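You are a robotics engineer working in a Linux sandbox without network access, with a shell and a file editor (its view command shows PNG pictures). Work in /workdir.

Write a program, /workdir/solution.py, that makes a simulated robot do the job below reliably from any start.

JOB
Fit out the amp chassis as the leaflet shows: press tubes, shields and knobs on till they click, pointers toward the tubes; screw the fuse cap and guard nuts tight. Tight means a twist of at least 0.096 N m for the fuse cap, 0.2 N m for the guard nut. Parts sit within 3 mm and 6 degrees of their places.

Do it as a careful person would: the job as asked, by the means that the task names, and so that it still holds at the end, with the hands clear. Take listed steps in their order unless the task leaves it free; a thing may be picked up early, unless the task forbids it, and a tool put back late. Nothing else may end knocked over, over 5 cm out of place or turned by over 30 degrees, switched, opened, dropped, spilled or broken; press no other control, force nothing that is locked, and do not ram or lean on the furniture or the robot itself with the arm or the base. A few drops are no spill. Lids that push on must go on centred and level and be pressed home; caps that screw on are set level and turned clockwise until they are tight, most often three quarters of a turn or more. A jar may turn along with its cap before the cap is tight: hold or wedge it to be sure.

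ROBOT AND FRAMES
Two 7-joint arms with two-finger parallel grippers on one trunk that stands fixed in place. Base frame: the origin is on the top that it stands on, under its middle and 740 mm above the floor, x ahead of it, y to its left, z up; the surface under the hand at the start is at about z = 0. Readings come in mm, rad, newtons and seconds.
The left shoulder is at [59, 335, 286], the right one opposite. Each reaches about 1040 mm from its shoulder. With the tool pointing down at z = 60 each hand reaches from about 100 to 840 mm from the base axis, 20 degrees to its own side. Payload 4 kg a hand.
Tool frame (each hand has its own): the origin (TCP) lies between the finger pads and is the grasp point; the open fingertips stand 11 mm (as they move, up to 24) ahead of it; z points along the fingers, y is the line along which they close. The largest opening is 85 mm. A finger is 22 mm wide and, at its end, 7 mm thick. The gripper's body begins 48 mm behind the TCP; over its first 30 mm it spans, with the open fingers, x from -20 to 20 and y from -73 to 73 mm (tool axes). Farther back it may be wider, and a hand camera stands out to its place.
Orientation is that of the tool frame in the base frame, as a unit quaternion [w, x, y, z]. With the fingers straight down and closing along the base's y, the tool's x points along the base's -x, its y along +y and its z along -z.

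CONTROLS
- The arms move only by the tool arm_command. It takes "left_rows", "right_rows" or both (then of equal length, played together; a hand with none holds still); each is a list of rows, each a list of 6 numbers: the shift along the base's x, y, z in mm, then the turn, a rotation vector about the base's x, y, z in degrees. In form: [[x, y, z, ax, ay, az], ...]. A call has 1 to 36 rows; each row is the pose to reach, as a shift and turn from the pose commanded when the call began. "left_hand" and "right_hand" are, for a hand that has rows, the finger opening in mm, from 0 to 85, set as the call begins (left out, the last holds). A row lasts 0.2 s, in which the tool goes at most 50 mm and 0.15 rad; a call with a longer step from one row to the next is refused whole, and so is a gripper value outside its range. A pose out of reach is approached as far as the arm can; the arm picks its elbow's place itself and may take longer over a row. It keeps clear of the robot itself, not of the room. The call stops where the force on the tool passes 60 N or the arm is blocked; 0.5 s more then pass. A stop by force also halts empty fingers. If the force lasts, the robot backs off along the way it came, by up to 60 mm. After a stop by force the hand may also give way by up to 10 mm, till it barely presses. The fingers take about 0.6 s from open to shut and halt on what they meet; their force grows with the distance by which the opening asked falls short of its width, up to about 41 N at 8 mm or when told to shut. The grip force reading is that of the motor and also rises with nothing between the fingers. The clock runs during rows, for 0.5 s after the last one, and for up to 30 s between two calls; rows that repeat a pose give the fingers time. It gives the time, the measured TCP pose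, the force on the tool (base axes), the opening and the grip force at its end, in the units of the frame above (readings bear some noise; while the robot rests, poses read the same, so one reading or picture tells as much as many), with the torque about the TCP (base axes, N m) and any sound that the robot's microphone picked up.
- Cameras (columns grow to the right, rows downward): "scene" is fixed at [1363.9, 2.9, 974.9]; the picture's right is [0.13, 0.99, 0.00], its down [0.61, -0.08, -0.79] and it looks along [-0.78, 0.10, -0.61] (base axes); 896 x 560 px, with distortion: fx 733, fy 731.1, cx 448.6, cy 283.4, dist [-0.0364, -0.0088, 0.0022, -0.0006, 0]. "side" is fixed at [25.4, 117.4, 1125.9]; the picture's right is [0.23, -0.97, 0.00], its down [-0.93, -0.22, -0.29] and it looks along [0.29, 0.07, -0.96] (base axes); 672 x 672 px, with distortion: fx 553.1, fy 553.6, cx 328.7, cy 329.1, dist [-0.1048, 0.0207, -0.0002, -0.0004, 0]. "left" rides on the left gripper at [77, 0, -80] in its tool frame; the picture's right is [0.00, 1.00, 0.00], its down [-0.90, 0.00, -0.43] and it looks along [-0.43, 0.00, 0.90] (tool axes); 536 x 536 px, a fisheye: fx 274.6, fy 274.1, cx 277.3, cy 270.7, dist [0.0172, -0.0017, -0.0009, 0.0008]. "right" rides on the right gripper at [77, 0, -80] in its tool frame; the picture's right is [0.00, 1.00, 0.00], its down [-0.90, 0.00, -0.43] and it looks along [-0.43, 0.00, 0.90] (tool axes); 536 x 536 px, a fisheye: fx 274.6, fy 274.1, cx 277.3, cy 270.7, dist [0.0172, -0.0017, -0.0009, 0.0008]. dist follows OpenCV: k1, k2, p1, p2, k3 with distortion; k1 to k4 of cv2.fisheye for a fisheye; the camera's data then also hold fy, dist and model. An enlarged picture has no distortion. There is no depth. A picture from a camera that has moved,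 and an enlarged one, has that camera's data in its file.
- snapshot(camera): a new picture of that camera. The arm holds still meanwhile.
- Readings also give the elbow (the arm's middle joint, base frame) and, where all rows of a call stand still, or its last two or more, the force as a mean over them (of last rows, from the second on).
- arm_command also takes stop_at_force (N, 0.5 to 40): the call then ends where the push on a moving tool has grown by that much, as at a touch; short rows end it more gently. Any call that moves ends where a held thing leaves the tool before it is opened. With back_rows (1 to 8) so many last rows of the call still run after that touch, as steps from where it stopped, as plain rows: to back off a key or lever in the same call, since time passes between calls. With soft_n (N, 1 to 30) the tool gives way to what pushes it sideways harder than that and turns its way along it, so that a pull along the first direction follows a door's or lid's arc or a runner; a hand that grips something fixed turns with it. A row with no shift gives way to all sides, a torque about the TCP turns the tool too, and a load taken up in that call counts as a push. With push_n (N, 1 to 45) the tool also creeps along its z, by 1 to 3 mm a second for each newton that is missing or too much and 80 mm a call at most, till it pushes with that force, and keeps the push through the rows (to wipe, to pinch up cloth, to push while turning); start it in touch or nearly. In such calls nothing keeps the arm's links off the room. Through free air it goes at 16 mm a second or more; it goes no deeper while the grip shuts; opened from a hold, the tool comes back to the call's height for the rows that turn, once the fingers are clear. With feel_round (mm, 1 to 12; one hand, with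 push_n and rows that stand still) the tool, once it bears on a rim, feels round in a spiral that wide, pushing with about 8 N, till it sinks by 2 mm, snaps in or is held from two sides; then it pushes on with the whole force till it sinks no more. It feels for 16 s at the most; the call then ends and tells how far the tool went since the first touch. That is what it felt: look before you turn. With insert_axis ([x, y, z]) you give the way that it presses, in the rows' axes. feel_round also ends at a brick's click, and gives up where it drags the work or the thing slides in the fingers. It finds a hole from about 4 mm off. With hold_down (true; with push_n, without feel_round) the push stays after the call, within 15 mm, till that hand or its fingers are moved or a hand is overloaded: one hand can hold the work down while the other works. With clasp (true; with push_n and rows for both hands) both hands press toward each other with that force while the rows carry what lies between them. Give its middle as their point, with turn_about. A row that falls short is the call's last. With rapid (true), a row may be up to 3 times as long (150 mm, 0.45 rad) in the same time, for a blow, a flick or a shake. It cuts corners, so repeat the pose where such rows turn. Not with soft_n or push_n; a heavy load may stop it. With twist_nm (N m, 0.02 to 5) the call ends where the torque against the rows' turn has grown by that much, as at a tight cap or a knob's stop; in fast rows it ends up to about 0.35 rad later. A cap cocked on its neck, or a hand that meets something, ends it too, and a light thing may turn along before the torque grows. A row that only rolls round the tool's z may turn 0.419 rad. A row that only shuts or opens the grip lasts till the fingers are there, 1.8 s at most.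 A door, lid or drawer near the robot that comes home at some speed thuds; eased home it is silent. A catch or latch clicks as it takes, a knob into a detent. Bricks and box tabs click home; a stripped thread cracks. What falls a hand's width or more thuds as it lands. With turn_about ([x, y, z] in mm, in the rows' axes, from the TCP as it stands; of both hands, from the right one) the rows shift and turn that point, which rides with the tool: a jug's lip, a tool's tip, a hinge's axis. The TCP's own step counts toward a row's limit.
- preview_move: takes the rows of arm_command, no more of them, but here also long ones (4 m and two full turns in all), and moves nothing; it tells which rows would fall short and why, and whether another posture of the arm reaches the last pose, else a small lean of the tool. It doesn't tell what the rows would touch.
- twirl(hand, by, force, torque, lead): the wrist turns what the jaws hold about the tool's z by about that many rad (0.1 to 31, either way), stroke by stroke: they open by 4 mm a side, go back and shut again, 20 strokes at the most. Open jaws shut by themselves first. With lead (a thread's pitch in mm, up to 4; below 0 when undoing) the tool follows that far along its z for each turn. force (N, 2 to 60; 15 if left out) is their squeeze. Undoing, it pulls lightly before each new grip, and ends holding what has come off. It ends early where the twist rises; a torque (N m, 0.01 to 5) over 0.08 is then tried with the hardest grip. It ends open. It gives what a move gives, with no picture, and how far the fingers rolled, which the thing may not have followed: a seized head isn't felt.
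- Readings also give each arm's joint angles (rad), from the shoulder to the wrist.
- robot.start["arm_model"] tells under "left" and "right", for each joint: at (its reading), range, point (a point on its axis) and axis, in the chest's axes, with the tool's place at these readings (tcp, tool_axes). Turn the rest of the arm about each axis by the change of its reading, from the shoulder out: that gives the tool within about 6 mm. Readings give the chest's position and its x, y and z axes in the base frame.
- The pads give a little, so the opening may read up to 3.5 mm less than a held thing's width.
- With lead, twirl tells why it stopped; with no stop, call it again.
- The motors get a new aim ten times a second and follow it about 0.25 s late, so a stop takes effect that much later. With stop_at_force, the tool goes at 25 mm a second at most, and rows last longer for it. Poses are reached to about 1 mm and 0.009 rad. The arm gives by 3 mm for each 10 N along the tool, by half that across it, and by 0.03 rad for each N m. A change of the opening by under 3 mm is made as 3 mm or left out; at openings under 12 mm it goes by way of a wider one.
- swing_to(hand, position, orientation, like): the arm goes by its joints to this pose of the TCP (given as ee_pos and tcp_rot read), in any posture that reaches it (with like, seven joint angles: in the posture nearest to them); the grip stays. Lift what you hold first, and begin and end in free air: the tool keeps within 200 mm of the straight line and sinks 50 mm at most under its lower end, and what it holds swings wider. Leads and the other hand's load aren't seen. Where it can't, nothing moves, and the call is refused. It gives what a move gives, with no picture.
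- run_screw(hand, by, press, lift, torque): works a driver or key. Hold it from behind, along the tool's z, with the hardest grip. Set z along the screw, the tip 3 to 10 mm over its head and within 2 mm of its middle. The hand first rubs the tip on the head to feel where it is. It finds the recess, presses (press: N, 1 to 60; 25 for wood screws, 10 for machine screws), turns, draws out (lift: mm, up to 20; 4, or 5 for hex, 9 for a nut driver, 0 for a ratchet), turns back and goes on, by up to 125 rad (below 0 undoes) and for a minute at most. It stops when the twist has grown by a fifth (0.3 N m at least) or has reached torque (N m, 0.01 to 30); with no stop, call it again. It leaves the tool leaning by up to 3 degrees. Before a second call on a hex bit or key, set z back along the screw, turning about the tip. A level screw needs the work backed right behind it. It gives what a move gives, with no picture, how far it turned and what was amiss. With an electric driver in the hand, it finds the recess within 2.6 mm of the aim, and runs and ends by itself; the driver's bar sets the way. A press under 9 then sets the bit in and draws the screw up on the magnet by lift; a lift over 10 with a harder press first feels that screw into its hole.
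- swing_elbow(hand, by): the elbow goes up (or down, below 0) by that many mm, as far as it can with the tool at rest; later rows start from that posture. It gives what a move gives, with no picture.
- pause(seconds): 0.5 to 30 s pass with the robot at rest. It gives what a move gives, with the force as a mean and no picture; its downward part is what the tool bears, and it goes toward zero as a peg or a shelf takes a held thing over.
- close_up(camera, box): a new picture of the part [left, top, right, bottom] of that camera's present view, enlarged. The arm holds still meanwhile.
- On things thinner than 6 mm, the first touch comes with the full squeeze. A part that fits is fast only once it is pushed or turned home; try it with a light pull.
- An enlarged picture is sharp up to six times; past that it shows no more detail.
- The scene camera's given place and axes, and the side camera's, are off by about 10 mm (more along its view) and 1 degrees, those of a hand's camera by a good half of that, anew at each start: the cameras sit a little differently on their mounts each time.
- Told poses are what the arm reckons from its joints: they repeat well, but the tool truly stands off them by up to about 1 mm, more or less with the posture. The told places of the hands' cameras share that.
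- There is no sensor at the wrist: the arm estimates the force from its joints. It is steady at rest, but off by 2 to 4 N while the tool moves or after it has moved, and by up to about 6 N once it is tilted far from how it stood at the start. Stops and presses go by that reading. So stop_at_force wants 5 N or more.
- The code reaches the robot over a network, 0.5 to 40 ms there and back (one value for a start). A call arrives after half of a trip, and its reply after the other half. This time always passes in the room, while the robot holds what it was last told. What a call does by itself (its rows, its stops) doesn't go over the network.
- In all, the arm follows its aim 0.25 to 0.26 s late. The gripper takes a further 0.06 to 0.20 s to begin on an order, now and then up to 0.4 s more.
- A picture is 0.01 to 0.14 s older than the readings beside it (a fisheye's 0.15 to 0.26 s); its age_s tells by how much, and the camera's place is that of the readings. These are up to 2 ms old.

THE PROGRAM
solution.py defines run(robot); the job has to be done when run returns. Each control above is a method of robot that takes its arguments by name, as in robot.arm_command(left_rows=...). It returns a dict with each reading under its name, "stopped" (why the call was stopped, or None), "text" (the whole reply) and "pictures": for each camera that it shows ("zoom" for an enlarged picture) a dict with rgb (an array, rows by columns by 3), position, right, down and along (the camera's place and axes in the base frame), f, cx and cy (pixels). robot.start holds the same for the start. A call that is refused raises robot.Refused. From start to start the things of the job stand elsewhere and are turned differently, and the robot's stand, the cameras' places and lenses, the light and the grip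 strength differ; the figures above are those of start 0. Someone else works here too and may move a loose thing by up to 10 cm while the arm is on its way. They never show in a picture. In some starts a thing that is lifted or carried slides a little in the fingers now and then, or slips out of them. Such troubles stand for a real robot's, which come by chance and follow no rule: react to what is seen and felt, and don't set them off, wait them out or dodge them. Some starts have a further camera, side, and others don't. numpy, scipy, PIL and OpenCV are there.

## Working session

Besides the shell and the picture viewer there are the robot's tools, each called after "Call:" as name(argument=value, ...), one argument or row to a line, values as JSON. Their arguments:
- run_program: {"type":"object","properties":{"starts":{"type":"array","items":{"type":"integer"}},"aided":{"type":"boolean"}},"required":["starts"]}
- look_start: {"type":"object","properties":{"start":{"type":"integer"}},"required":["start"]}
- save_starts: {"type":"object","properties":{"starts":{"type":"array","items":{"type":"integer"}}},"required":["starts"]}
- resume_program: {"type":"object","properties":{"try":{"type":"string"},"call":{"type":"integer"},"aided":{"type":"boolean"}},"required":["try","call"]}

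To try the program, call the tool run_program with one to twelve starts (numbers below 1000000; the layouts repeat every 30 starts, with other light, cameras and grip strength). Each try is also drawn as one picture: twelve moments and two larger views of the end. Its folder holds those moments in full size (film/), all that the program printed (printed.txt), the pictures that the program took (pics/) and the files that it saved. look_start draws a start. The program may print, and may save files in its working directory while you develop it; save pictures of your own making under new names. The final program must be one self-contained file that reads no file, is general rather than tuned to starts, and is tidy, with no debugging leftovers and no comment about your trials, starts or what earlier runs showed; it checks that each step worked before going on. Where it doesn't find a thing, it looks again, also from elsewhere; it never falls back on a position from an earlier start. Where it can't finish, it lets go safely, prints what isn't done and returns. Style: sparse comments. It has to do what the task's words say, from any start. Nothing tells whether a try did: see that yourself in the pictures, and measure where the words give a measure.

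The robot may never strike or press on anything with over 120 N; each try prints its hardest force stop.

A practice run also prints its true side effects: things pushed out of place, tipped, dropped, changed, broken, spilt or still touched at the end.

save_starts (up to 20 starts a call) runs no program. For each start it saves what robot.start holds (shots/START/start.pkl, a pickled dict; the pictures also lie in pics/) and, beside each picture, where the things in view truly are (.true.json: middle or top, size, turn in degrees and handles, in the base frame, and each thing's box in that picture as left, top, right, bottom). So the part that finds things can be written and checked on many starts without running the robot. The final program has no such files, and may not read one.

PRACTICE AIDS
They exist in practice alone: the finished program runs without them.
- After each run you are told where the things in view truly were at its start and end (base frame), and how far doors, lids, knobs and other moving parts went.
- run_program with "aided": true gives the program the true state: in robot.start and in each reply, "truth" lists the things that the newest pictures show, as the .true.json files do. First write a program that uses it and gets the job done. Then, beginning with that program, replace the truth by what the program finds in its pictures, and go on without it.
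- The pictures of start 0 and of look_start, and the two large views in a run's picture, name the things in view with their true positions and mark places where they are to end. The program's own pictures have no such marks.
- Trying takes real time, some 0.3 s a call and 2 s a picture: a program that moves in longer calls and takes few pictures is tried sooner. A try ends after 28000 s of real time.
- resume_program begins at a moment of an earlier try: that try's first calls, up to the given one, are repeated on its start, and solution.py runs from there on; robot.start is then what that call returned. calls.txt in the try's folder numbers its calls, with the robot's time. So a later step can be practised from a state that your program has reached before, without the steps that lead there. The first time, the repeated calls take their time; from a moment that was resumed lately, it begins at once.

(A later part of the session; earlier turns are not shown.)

```bash
cd /workdir; ls -la dev | head -80; ls runs | tail -50
```

```text
total 800
drwxr-xr-x 3 agent agent   4096 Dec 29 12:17 .
drwxr-xr-x 8 agent agent   4096 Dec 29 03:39 ..
-rw-r--r-- 1 agent agent    802 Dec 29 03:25 az.pkl
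-rw-r--r-- 1 agent agent   2557 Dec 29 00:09 ba.py
-rw-r--r-- 1 agent agent   2951 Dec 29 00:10 ba2.py
-rw-r--r-- 1 agent agent   3027 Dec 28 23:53 base0.py
-rw-r--r-- 1 agent agent   1209 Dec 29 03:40 build.py
-rw-r--r-- 1 agent agent   3435 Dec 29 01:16 cal.py
-rw-r--r-- 1 agent agent   2528 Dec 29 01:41 chassisX.npy
-rw-r--r-- 1 agent agent   2172 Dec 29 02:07 d.py
-rw-r--r-- 1 agent agent  58781 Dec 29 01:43 db0.pkl
-rw-r--r-- 1 agent agent  58815 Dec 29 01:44 db1.pkl
-rw-r--r-- 1 agent agent   4623 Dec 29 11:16 dry.py
-rw-r--r-- 1 agent agent   2162 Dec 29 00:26 e10.py
-rw-r--r-- 1 agent agent   4597 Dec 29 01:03 e11.py
-rw-r--r-- 1 agent agent   2472 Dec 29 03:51 e12.py
-rw-r--r-- 1 agent agent   4048 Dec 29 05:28 ev.py
-rw-r--r-- 1 agent agent   1305 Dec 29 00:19 exp_common.py
-rw-r--r-- 1 agent agent   1621 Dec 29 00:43 fake.py
-rw-r--r-- 1 agent agent  25447 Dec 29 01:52 fix.pkl
-rw-r--r-- 1 agent agent   4400 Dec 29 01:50 fixfit.py
-rw-r--r-- 1 agent agent    926 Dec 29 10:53 ins.py
-rw-r--r-- 1 agent agent   8355 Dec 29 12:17 lab.py
-rw-r--r-- 1 agent agent   3824 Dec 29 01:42 lab0.py
-rw-r--r-- 1 agent agent   1773 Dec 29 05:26 lay.py
-rwxr-xr-x 1 agent agent    398 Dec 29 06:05 lg.sh
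-rw-r--r-- 1 agent agent   1357 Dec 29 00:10 meas.py
-rw-r--r-- 1 agent agent    826 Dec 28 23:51 mont.py
-rw-r--r-- 1 agent agent   1267 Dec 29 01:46 mos.py
-rw-r--r-- 1 agent agent    457 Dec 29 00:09 mount0.pkl
-rw-r--r-- 1 agent agent   5437 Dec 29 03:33 nn.py
drwxr-xr-x 2 agent agent   4096 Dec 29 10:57 old
-rw-r--r-- 1 agent agent   1424 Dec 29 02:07 old_p2_cam.py
-rw-r--r-- 1 agent agent   6246 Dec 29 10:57 p1_core.py
-rw-r--r-- 1 agent agent    211 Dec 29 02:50 p2_cam.py
-rw-r--r-- 1 agent agent   9239 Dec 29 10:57 p3_world.py
-rw-r--r-- 1 agent agent  13632 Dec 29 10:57 p4_arm.py
-rw-r--r-- 1 agent agent  15768 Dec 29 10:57 p5_sight.py
-rw-r--r-- 1 agent agent  14438 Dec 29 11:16 p6_plan.py
-rw-r--r-- 1 agent agent  19578 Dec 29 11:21 p7_job.py
-rw-r--r-- 1 agent agent   4004 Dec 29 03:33 pack.py
-rw-r--r-- 1 agent agent   6078 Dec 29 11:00 patch.py
-rw-r--r-- 1 agent agent    807 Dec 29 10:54 picks.py
-rw-r--r-- 1 agent agent   2202 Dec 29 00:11 poses0.pkl
-rw-r--r-- 1 agent agent   2828 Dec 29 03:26 relab.py
-rw-r--r-- 1 agent agent   2256 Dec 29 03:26 relab2.py
-rw-r--r-- 1 agent agent   2638 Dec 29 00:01 rig0.py
-rw-r--r-- 1 agent agent   2009 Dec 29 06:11 rp.py
-rw-r--r-- 1 agent agent   1093 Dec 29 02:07 s.py
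-rw-r--r-- 1 agent agent 169008 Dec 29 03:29 scenes.pkl
-rw-r--r-- 1 agent agent   1060 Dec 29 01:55 scenes0.py
-rw-r--r-- 1 agent agent 141235 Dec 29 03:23 scenes_old.pkl
-rw-r--r-- 1 agent agent    822 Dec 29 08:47 scr.py
-rw-r--r-- 1 agent agent    526 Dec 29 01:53 shapes.pkl
-rwxr-xr-x 1 agent agent    487 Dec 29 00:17 show.sh
-rw-r--r-- 1 agent agent    940 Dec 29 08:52 slide.py
-rw-r--r-- 1 agent agent    383 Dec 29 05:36 sub.py
-rw-r--r-- 1 agent agent  10106 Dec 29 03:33 syn.py
-rw-r--r-- 1 agent agent   9602 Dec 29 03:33 train.py
-rw-r--r-- 1 agent agent    247 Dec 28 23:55 truth.py
-rw-r--r-- 1 agent agent    734 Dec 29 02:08 val.py
-rw-r--r-- 1 agent agent   3529 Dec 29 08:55 x1.py
-rw-r--r-- 1 agent agent   5192 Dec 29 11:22 x2.py
012_start106
012_start107
012_start108
012_start109
012_start110
012_start124
013_start111
013_start112
013_start113
013_start114
013_start115
013_start116
013_start117
013_start118
013_start119
013_start131
014_start0
014_start30
014_start60
015_start1
015_start2
015_start4
015_start5
016_start4
017_start1
017_start10
017_start2
017_start3
017_start4
017_start5
017_start6
017_start7
017_start8
017_start9
018_start1
018_start7
018_start9
019_start1
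019_start7
019_start9
020_start200
020_start202
020_start204
020_start205
020_start207
020_start208
020_start210
020_start213
020_start215
020_start218
```

```bash
cd /workdir/dev; cat lab.py; cat pack.py
```

```text
# labels for aided runs: lab.py RUN... -> runs/RUN/labels.pkl
exec(open('/workdir/dev/rp.py').read())
SC=pickle.load(open('/workdir/dev/scenes.pkl','rb')); RUNS=sorted(SC,key=lambda d:int(d.split('start')[1])%30)
NAME={'power tube':'power tube','rectifier tube':'rectifier','preamp tube':'preamp tube','tube shield':'shield','guard nut':'guard nut','fuse cap':'fuse cap','fuse':'fuse','pointer knob':'knob','tube guard':'guard'}
LEN={k:Thing(k,np.eye(4)).high[2] for k in PARTS}; RAD={k:Thing(k,np.eye(4)).high[1] for k in PARTS}; RAD['knob']=16
def centre(k,T): return apply(T,(3*(k=='knob'),0,LEN[k]/2))
def direction(az,tl): return turn(UP,az)@turn((0,1,0),tl)@UP
def at(k,c,R): return frame(c,R)@frame((-3*(k=='knob'),0,-LEN[k]/2))
class LV:
    def __init__(s,R,i):
        z=R.shots[i]; s.R,s.i,s.s,s.f,s.c=R,i,z,z['f'],z['c']; s.tool=shifted(z['tool'],R.shift[z['hand']]); s.mount=R.mount[z['hand']]; s.pose=s.tool@s.mount; s.eye=s.pose[:3,3]; s.path=f'{R.dir}/im/{i}.jpg'
    rgb=property(lambda s:_img(s.path))
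    def depth(s,P): return (P-s.eye)@s.pose[:3,2]
    def project(s,P): X=(P-s.eye)@s.pose[:3,:3]; return X[...,:2]/np.maximum(X[...,2:],1e-3)*s.f+s.c
    def inside(s,uv,m): return ((uv>m)&(uv<535-m)).all(-1)
    def top(s):
        B=hand_balls(round(min(s.s['w'],85))); P=apply(s.tool,B[:,:3]); z=s.depth(P); k=(z>25)&(B[:,0]<40); m=np.ones((536,536),'u1')
        for (x,y),r in zip(s.project(P[k]),(B[k,3]+5)*s.f/z[k]+6):
            if abs(x)<2000 and abs(y)<2000: cv2.circle(m,(int(x),int(y)),int(r),0,-1)
        return np.minimum.accumulate(m,0).sum(0)
    def sees(s,P,block):
        uv=s.project(P); ok=s.inside(uv,0)&(s.depth(P)>20)&(uv[:,1]<s.top[np.clip(uv[:,0],0,535).astype(int)])
        if ok.any():
            L=P[:,None]+unit(s.eye-P)[:,None]*np.minimum(np.linspace(8,330,50)[:,None],norm(s.eye-P)[:,None,None])
            for b in block: ok&=b.distance(L,1).min(1)>0
        return ok
    def crop(s,c,k):
        d=s.depth(c); h=int(min(268,(LEN[k]/2+(22 if k in SMALL else 35)+100*(k=='guard'))*s.f/d)); u,v=np.clip(s.project(c),h,536-h).astype(int)
        return View(np.ascontiguousarray(s.rgb[v-h:v+h,u-h:u+h]),s.f,s.c+.5-(u-h,v-h),s.tool,s.mount,d,s.s['w'],.47 if k in SMALL and d/s.f<.75 else .85)
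    def tile(s,things,c,h,n=150):
        uv=s.project(c); z=n/2/(h*s.f/s.depth(c)); M=np.array([[z,0,n/2-z*uv[0]],[0,z,n/2-z*uv[1]]]); im=cv2.warpAffine((255*(s.rgb[...,::-1]/255)**.75).astype('u1'),M,(n,n),flags=cv2.INTER_CUBIC)
        for k,T in things:
            for l,P in PIECES[k]: cv2.polylines(im,[(cv2.convexHull((s.project(apply(T,P))*z+M[:,2]).astype('f4'))*16).astype('i4')],True,(0,255,255) if l=='foot' else (255,0,255) if l=='top' else (0,255,0),1,cv2.LINE_AA,4)
        return im
@functools.lru_cache(80)
def _img(p): return cv2.imread(p)[...,::-1].copy()
@functools.lru_cache(8)
def _grad(p): g=cv2.GaussianBlur(np.log(_img(p).astype('f4')+12),(0,0),1.2); return [cv2.Sobel(g,-1,1,0)/8,cv2.Sobel(g,-1,0,1)/8]
def escore(k,T,G):
    out=[]
    for v in G:
        g=_grad(v.path); s=w=0
        for l,P in PIECES[k][:1+(k in('knob','guard nut'))]:
            h=cv2.convexHull(v.project(apply(T,P)).astype('f4'))[:,0]; e=np.roll(h,-1,0)-h; L=norm(e); c=np.cumsum(L); t=np.linspace(0,c[-1],60,endpoint=False); i=np.searchsorted(c,t,'right').clip(0,len(h)-1)
            p=h[i]+e[i]*(1-(c[i]-t)/L[i])[:,None]; n=unit(e[i])[:,::-1]*(1,-1); a=np.dstack([cv2.remap(g[j],p.astype('f4')[None],None,cv2.INTER_LINEAR) for j in (0,1)])[0]
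            s+=np.sqrt(norm(a[:,:3]*n[:,:1]+a[:,3:]*n[:,1:])).mean()*c[-1]; w+=c[-1]
        out.append(s/w)
    return np.mean(out)
def turns(k,t):
    if k=='guard': return [turn(UP,t['yaw']+90)] if t['tilt']<3 else []
    if t['tilt']<1.5 or t['tilt']>178.5: return [turn(UP,t['yaw']+(90 if t['tilt']<90 else -90))@turn((1,0,0),180*(t['tilt']>90))]
    out=[]
    for az in range(0,360,5):
        a=direction(az,t['tilt'])
        if k!='knob': out.append(axis_frame(a,a)[:3,:3]); continue
        x=np.cross(a,direction(t['yaw']+90,90))
        if norm(x)>.1: x=unit(x); out.append(tool_frame(a,a,-x*np.sign(x@direction(t['yaw'],90)))[:3,:3])
    if k=='knob' and abs(t['tilt']-90)<8: out+=[axis_frame(UP,direction(az,t['tilt']))[:3,:3]@turn(UP,s) for az in range(0,360,15) for s in range(0,360,15)]
    return out
def setting(R):
    S0=SC[RUNS[int(R.dir.split('start')[1])%30]]; off=R.fixed['chassis'][:3,3]-S0[0]['pose'][:3,3]; F=[]
    for t in S0:
        if t['kind'] not in PARTS:
            T=R.fixed.get(t['kind']); F.append(dict(kind=t['kind'],pose=T if T is not None and norm(T[:2,3]-t['pose'][:2,3])<8 and t['kind'] in('chassis','leaflet') else shifted(t['pose'],off*(1,1,0))))
    block=[Thing(t['kind'],t['pose']) for t in F if t['kind'] in('chassis','leaflet')]+[Thing('trunk',np.eye(4))]+[Thing('c',frame((59,y,0)),[post(0,330,46)]) for y in(-335,335)]
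    return S0,F,block
def best_views(V,t,block,n=6):
    k=t['kind']; P=t['c']+np.vstack([ring(RAD[k]*.6 if k!='guard' else 20,4,4),UP*5]); o=[]
    for v in sorted((v for v in V[slice(*t['span'])] if not v.s['held']),key=lambda v:abs(v.depth(t['c']))/v.f):
        if v.depth(t['c'])>60 and v.depth(t['c'])/v.f<1.5 and v.inside(v.project(t['c']),25) and all(norm(v.eye-w.eye)>30 for w in o) and v.sees(P,block).mean()>.7: o.append(v)
        if len(o)==n: break
    return o
def label(name):
    R=Run(name); S0,F,block=setting(R); V=[LV(R,i) for i in range(len(R.shots))]; out=[]; CH=R.fixed['chassis']
    for j,t0 in enumerate(R.shots[0]['truth']):
        if not (k:=NAME.get(t0['name'])): continue
        tr=[z['truth'][j] if len(z['truth'])==16 else None for z in R.shots]; a=0
        for b in range(1,len(tr)+1):
            if b==len(tr) or not tr[b] or not tr[a] or norm(np.subtract(tr[b]['centre'],tr[a]['centre']))>1.5 or abs(tr[b]['tilt']-tr[a]['tilt'])>2 or (k in('knob','guard') or tr[a]['tilt']>2 and abs(tr[a]['tilt']-90)>8) and abs(wrap(tr[b]['yaw']-tr[a]['yaw']))>3:
                if tr[a]: out.append(dict(kind=k,j=j,span=(a,b),c=np.mean([t['centre'] for t in tr[a:b]],0),tilt=tr[a]['tilt'],yaw=tr[a]['yaw']))
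                a=b
    last={}; res=[]
    for t in out:
        k=t['kind']; t.update(pose=None,s=0,views=[],how='none')
        if t['c'][2]<-20: continue
        G=best_views(V,t,block); t['views']=[v.i for v in G]; Rs=np.array(turns(k,t)); ref=last.get(t['j'])
        if t['span'][0]==0: ref=min((u for u in S0 if u['kind']==k and u['pose'] is not None and not u.get('est') and u['span'][0]==0),key=lambda u:norm(u['c']-t['c']),default=None)
        if not len(Rs): continue
        C=t['C']=[v.crop(t['c'],k) for v in G]
        if len(Rs)==1: r,t['how']=Rs[0],'exact'
        elif ref and ref['pose'] is not None and norm(ref['c']-t['c'])<6 and abs(ref['tilt']-t['tilt'])<4 and (k!='knob' or abs(wrap(ref['yaw']-t['yaw']))<8):
            r=Rs[np.argmin(norm(Rs-ref['pose'][:3,:3]).sum(1) if k=='knob' else norm(Rs[:,:,2]-ref['pose'][:3,2]))]; t['how']='ref'
        elif len(G)>=2:
            P=np.array([Thing(k,at(k,t['c'],r)).middle for r in Rs]); sc=contrast(k,P,Rs,C,2.5)/len(C)
            if k in SMALL:
                top=np.argsort(-sc)[:150]; e=np.array([escore(k,at(k,t['c'],r),G[:4]) for r in Rs[top]]); r=Rs[top[np.argmax(sc[top]+(e-e.mean())/e.mean()*3)]]
            else: r=Rs[sc.argmax()]
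            t['how']='search'
        else: continue
        t['pose']=at(k,t['c'],r); last[t['j']]=t
        if len(C)>=2:
            p=fit(Thing(k,t['pose']),C,vec(2,2,2,1e-4,1e-4,.03 if k not in('knob','guard') else .003),reaches=(5,4,3,3)); t['s']=p.sureness
            if p.sureness>.4 and len(C)>2: res.append(centre(k,p.pose)-t['c'])
    off=np.median(res,0) if len(res)>3 else np.zeros(3); off[2]=np.clip(off[2],-.5,.5)
    for t in out:
        k=t['kind']; C=t.pop('C',[]); t['c0']=t['c']; t['c']=t['c']+off
        if t['pose'] is not None:
            t['pose']=shifted(t['pose'],off)
            if len(C)>=2 and t['s']>.3: p=fit(Thing(k,t['pose']),C,vec(.08,.08,.05,1e-4,1e-4,.02 if k not in('knob','guard') else .002),reaches=(4,3,3)); t['pose'],t['s']=p.pose,p.sureness
    pickle.dump(out,open(R.dir+'/labels.pkl','wb')); print(name,len(V),'off',off,np.std(res,0),collections.Counter(t['how'] for t in out),flush=True)
if __name__=='__main__':
    for a in sys.argv[1:]: label(a)
# packs pictures + outlines for training
exec(open('/workdir/dev/mos.py').read().split("if __name__=='__main__':\n    n=")[0])
BALL=np.vstack([ring(np.cos(a),12,np.sin(a)) for a in np.radians([-60,-30,0,30,60])]+[UP,-UP]); LI={l:i for i,l in enumerate(LAYERS)}
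PARTCH=[LI[l] for l in('power','rectifier','preamp','shield','nut','cap','fuse','knob','foot','top','core')]
WEIGHT={'power tube':1.2,'rectifier':2,'preamp tube':1.3,'shield':1,'guard nut':1.5,'fuse cap':2.5,'fuse':2,'knob':1.5,'guard':1}
def hull(v,W):
    W=W[(W-v.pose[:3,3])@v.pose[:3,2]>20]
    if len(W)<3: return None
    h=cv2.convexHull(v.project(W).astype('f4'))
    if h[:,0].max(0).min()<-20 or h[:,0].min(0).max()>556: return None
    h=cv2.approxPolyDP(h,.12,True)[:,0]
    return h if len(h)>2 else None
def item(v,things,knobs_known=True):
    hm=hand_mask(v); eye=v.pose[:3,3]; polys=[]; ign=[]; spots=[]
    block=[Thing(t['kind'],t['pose']) for t in things if t['kind'] in('chassis','leaflet') and t['pose'] is not None]+[Thing('trunk',np.eye(4))]+[Thing('c',frame((59,y,0)),[post(0,330,46)]) for y in(-335,335)]
    def seen(P,held=False):
        uv=v.project(P); ok=v.inside(uv,0)&((P-eye)@v.pose[:3,2]>20)
        if not held: ok&=pixels(hm,uv)>0
        R=P[:,None]+unit(eye-P)[:,None]*np.minimum(np.linspace(8,330,50)[:,None],norm(eye-P)[:,None,None])
        for b in block: ok&=b.distance(R,1).min(1)>0
        return ok
    def spot(P,w,small=0):
        z=(P-eye)@v.pose[:3,2]; spots.append((*v.project(P),z/v.f,w,small))
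    for t in things:
        k=t['kind']
        if 'span' in t and not t['span'][0]<=v.i<t['span'][1]: continue
        if t['pose'] is None:
            h=hull(v,t['c']+BALL*(t.get('r') or np.hypot(LEN[k]/2,RAD[k])+6))
            if h is not None: ign.append((PARTCH+([LI['guard'],LI['flange']] if k=='guard' else []),h))
            continue
        part=k in LEN and k!='guard'; vis=1; held=t.get('held',False)
        if part:
            mid=apply(t['pose'],(0,0,LEN[k]/2)); vis=seen(apply(t['pose'],lathe(*[(z,RAD[k]*.6) for z in np.linspace(.1,.9,4)*LEN[k]])[::6]),held).mean()*t.get('vis',1)
            if vis>.3: spot(mid,WEIGHT[k]*t.get('w',1),LEN[k]<40)
            h=hull(v,mid+BALL*5)
            if h is not None and t.get('vis',1): (polys if vis>.12 else ign).append((LI['core'],h))
            if held:
                h=hull(v,apply(t['pose'],lathe((-8,RAD[k]+10),(LEN[k]+8,RAD[k]+10))))
                if h is not None: ign.append((-1,h))
        if not t.get('vis',1): continue
        for l,P in PIECES[k]:
            W=apply(t['pose'],P); h=hull(v,W)
            if h is None: continue
            (polys if vis>.12 else ign).append((LI[l],h))
            if held and k=='guard': ign.append((-1,h))
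            if not part:
                for p in W[np.random.choice(len(W),2)]:
                    if seen((p+UP*12)[None],held)[0]: spot(p,{'socket':.1,'guard':.7,'flange':.5,'block':.3}.get(l,.15)*t.get('w',1),l=='socket')
    if not knobs_known:
        CH=things[0]['pose']; c=CH[:3,3]; h=hull(v,plate(-260,300,-560,-200,15)+c)
        if h is not None: ign.append((-2,h))
    for _ in range(3): spots.append((*np.random.uniform((30,30),(500,400)),(eye[2]-20)/v.f,.25,1))
    rgb=v.rgb
    return dict(jpg=cv2.imencode('.jpg',rgb,[cv2.IMWRITE_JPEG_QUALITY,96,cv2.IMWRITE_JPEG_SAMPLING_FACTOR,cv2.IMWRITE_JPEG_SAMPLING_FACTOR_444])[1],hand=hm.sum(0).astype('i2'),polys=polys,ign=ign,spots=np.array(spots),path=v.path)
if __name__=='__main__':
    SC=pickle.load(open('/workdir/dev/scenes.pkl','rb')); out=[]
    VP=pickle.load(open('/workdir/dev/vposes.pkl','rb')) if os.path.exists('/workdir/dev/vposes.pkl') else {}
    for d in RUNS:
        for v in views(d):
            if d in VP: v.pose=VP[d][v.i]
            for t in SC[d]:
                if t.get('est'): t['pose']=None; t['r']=27
            out.append(item(v,SC[d],len({tuple(t['c']) for t in SC[d] if t['kind']=='knob'})>=3))
    pickle.dump(out,open('/workdir/data_a.pkl','wb')); print(len(out))
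```

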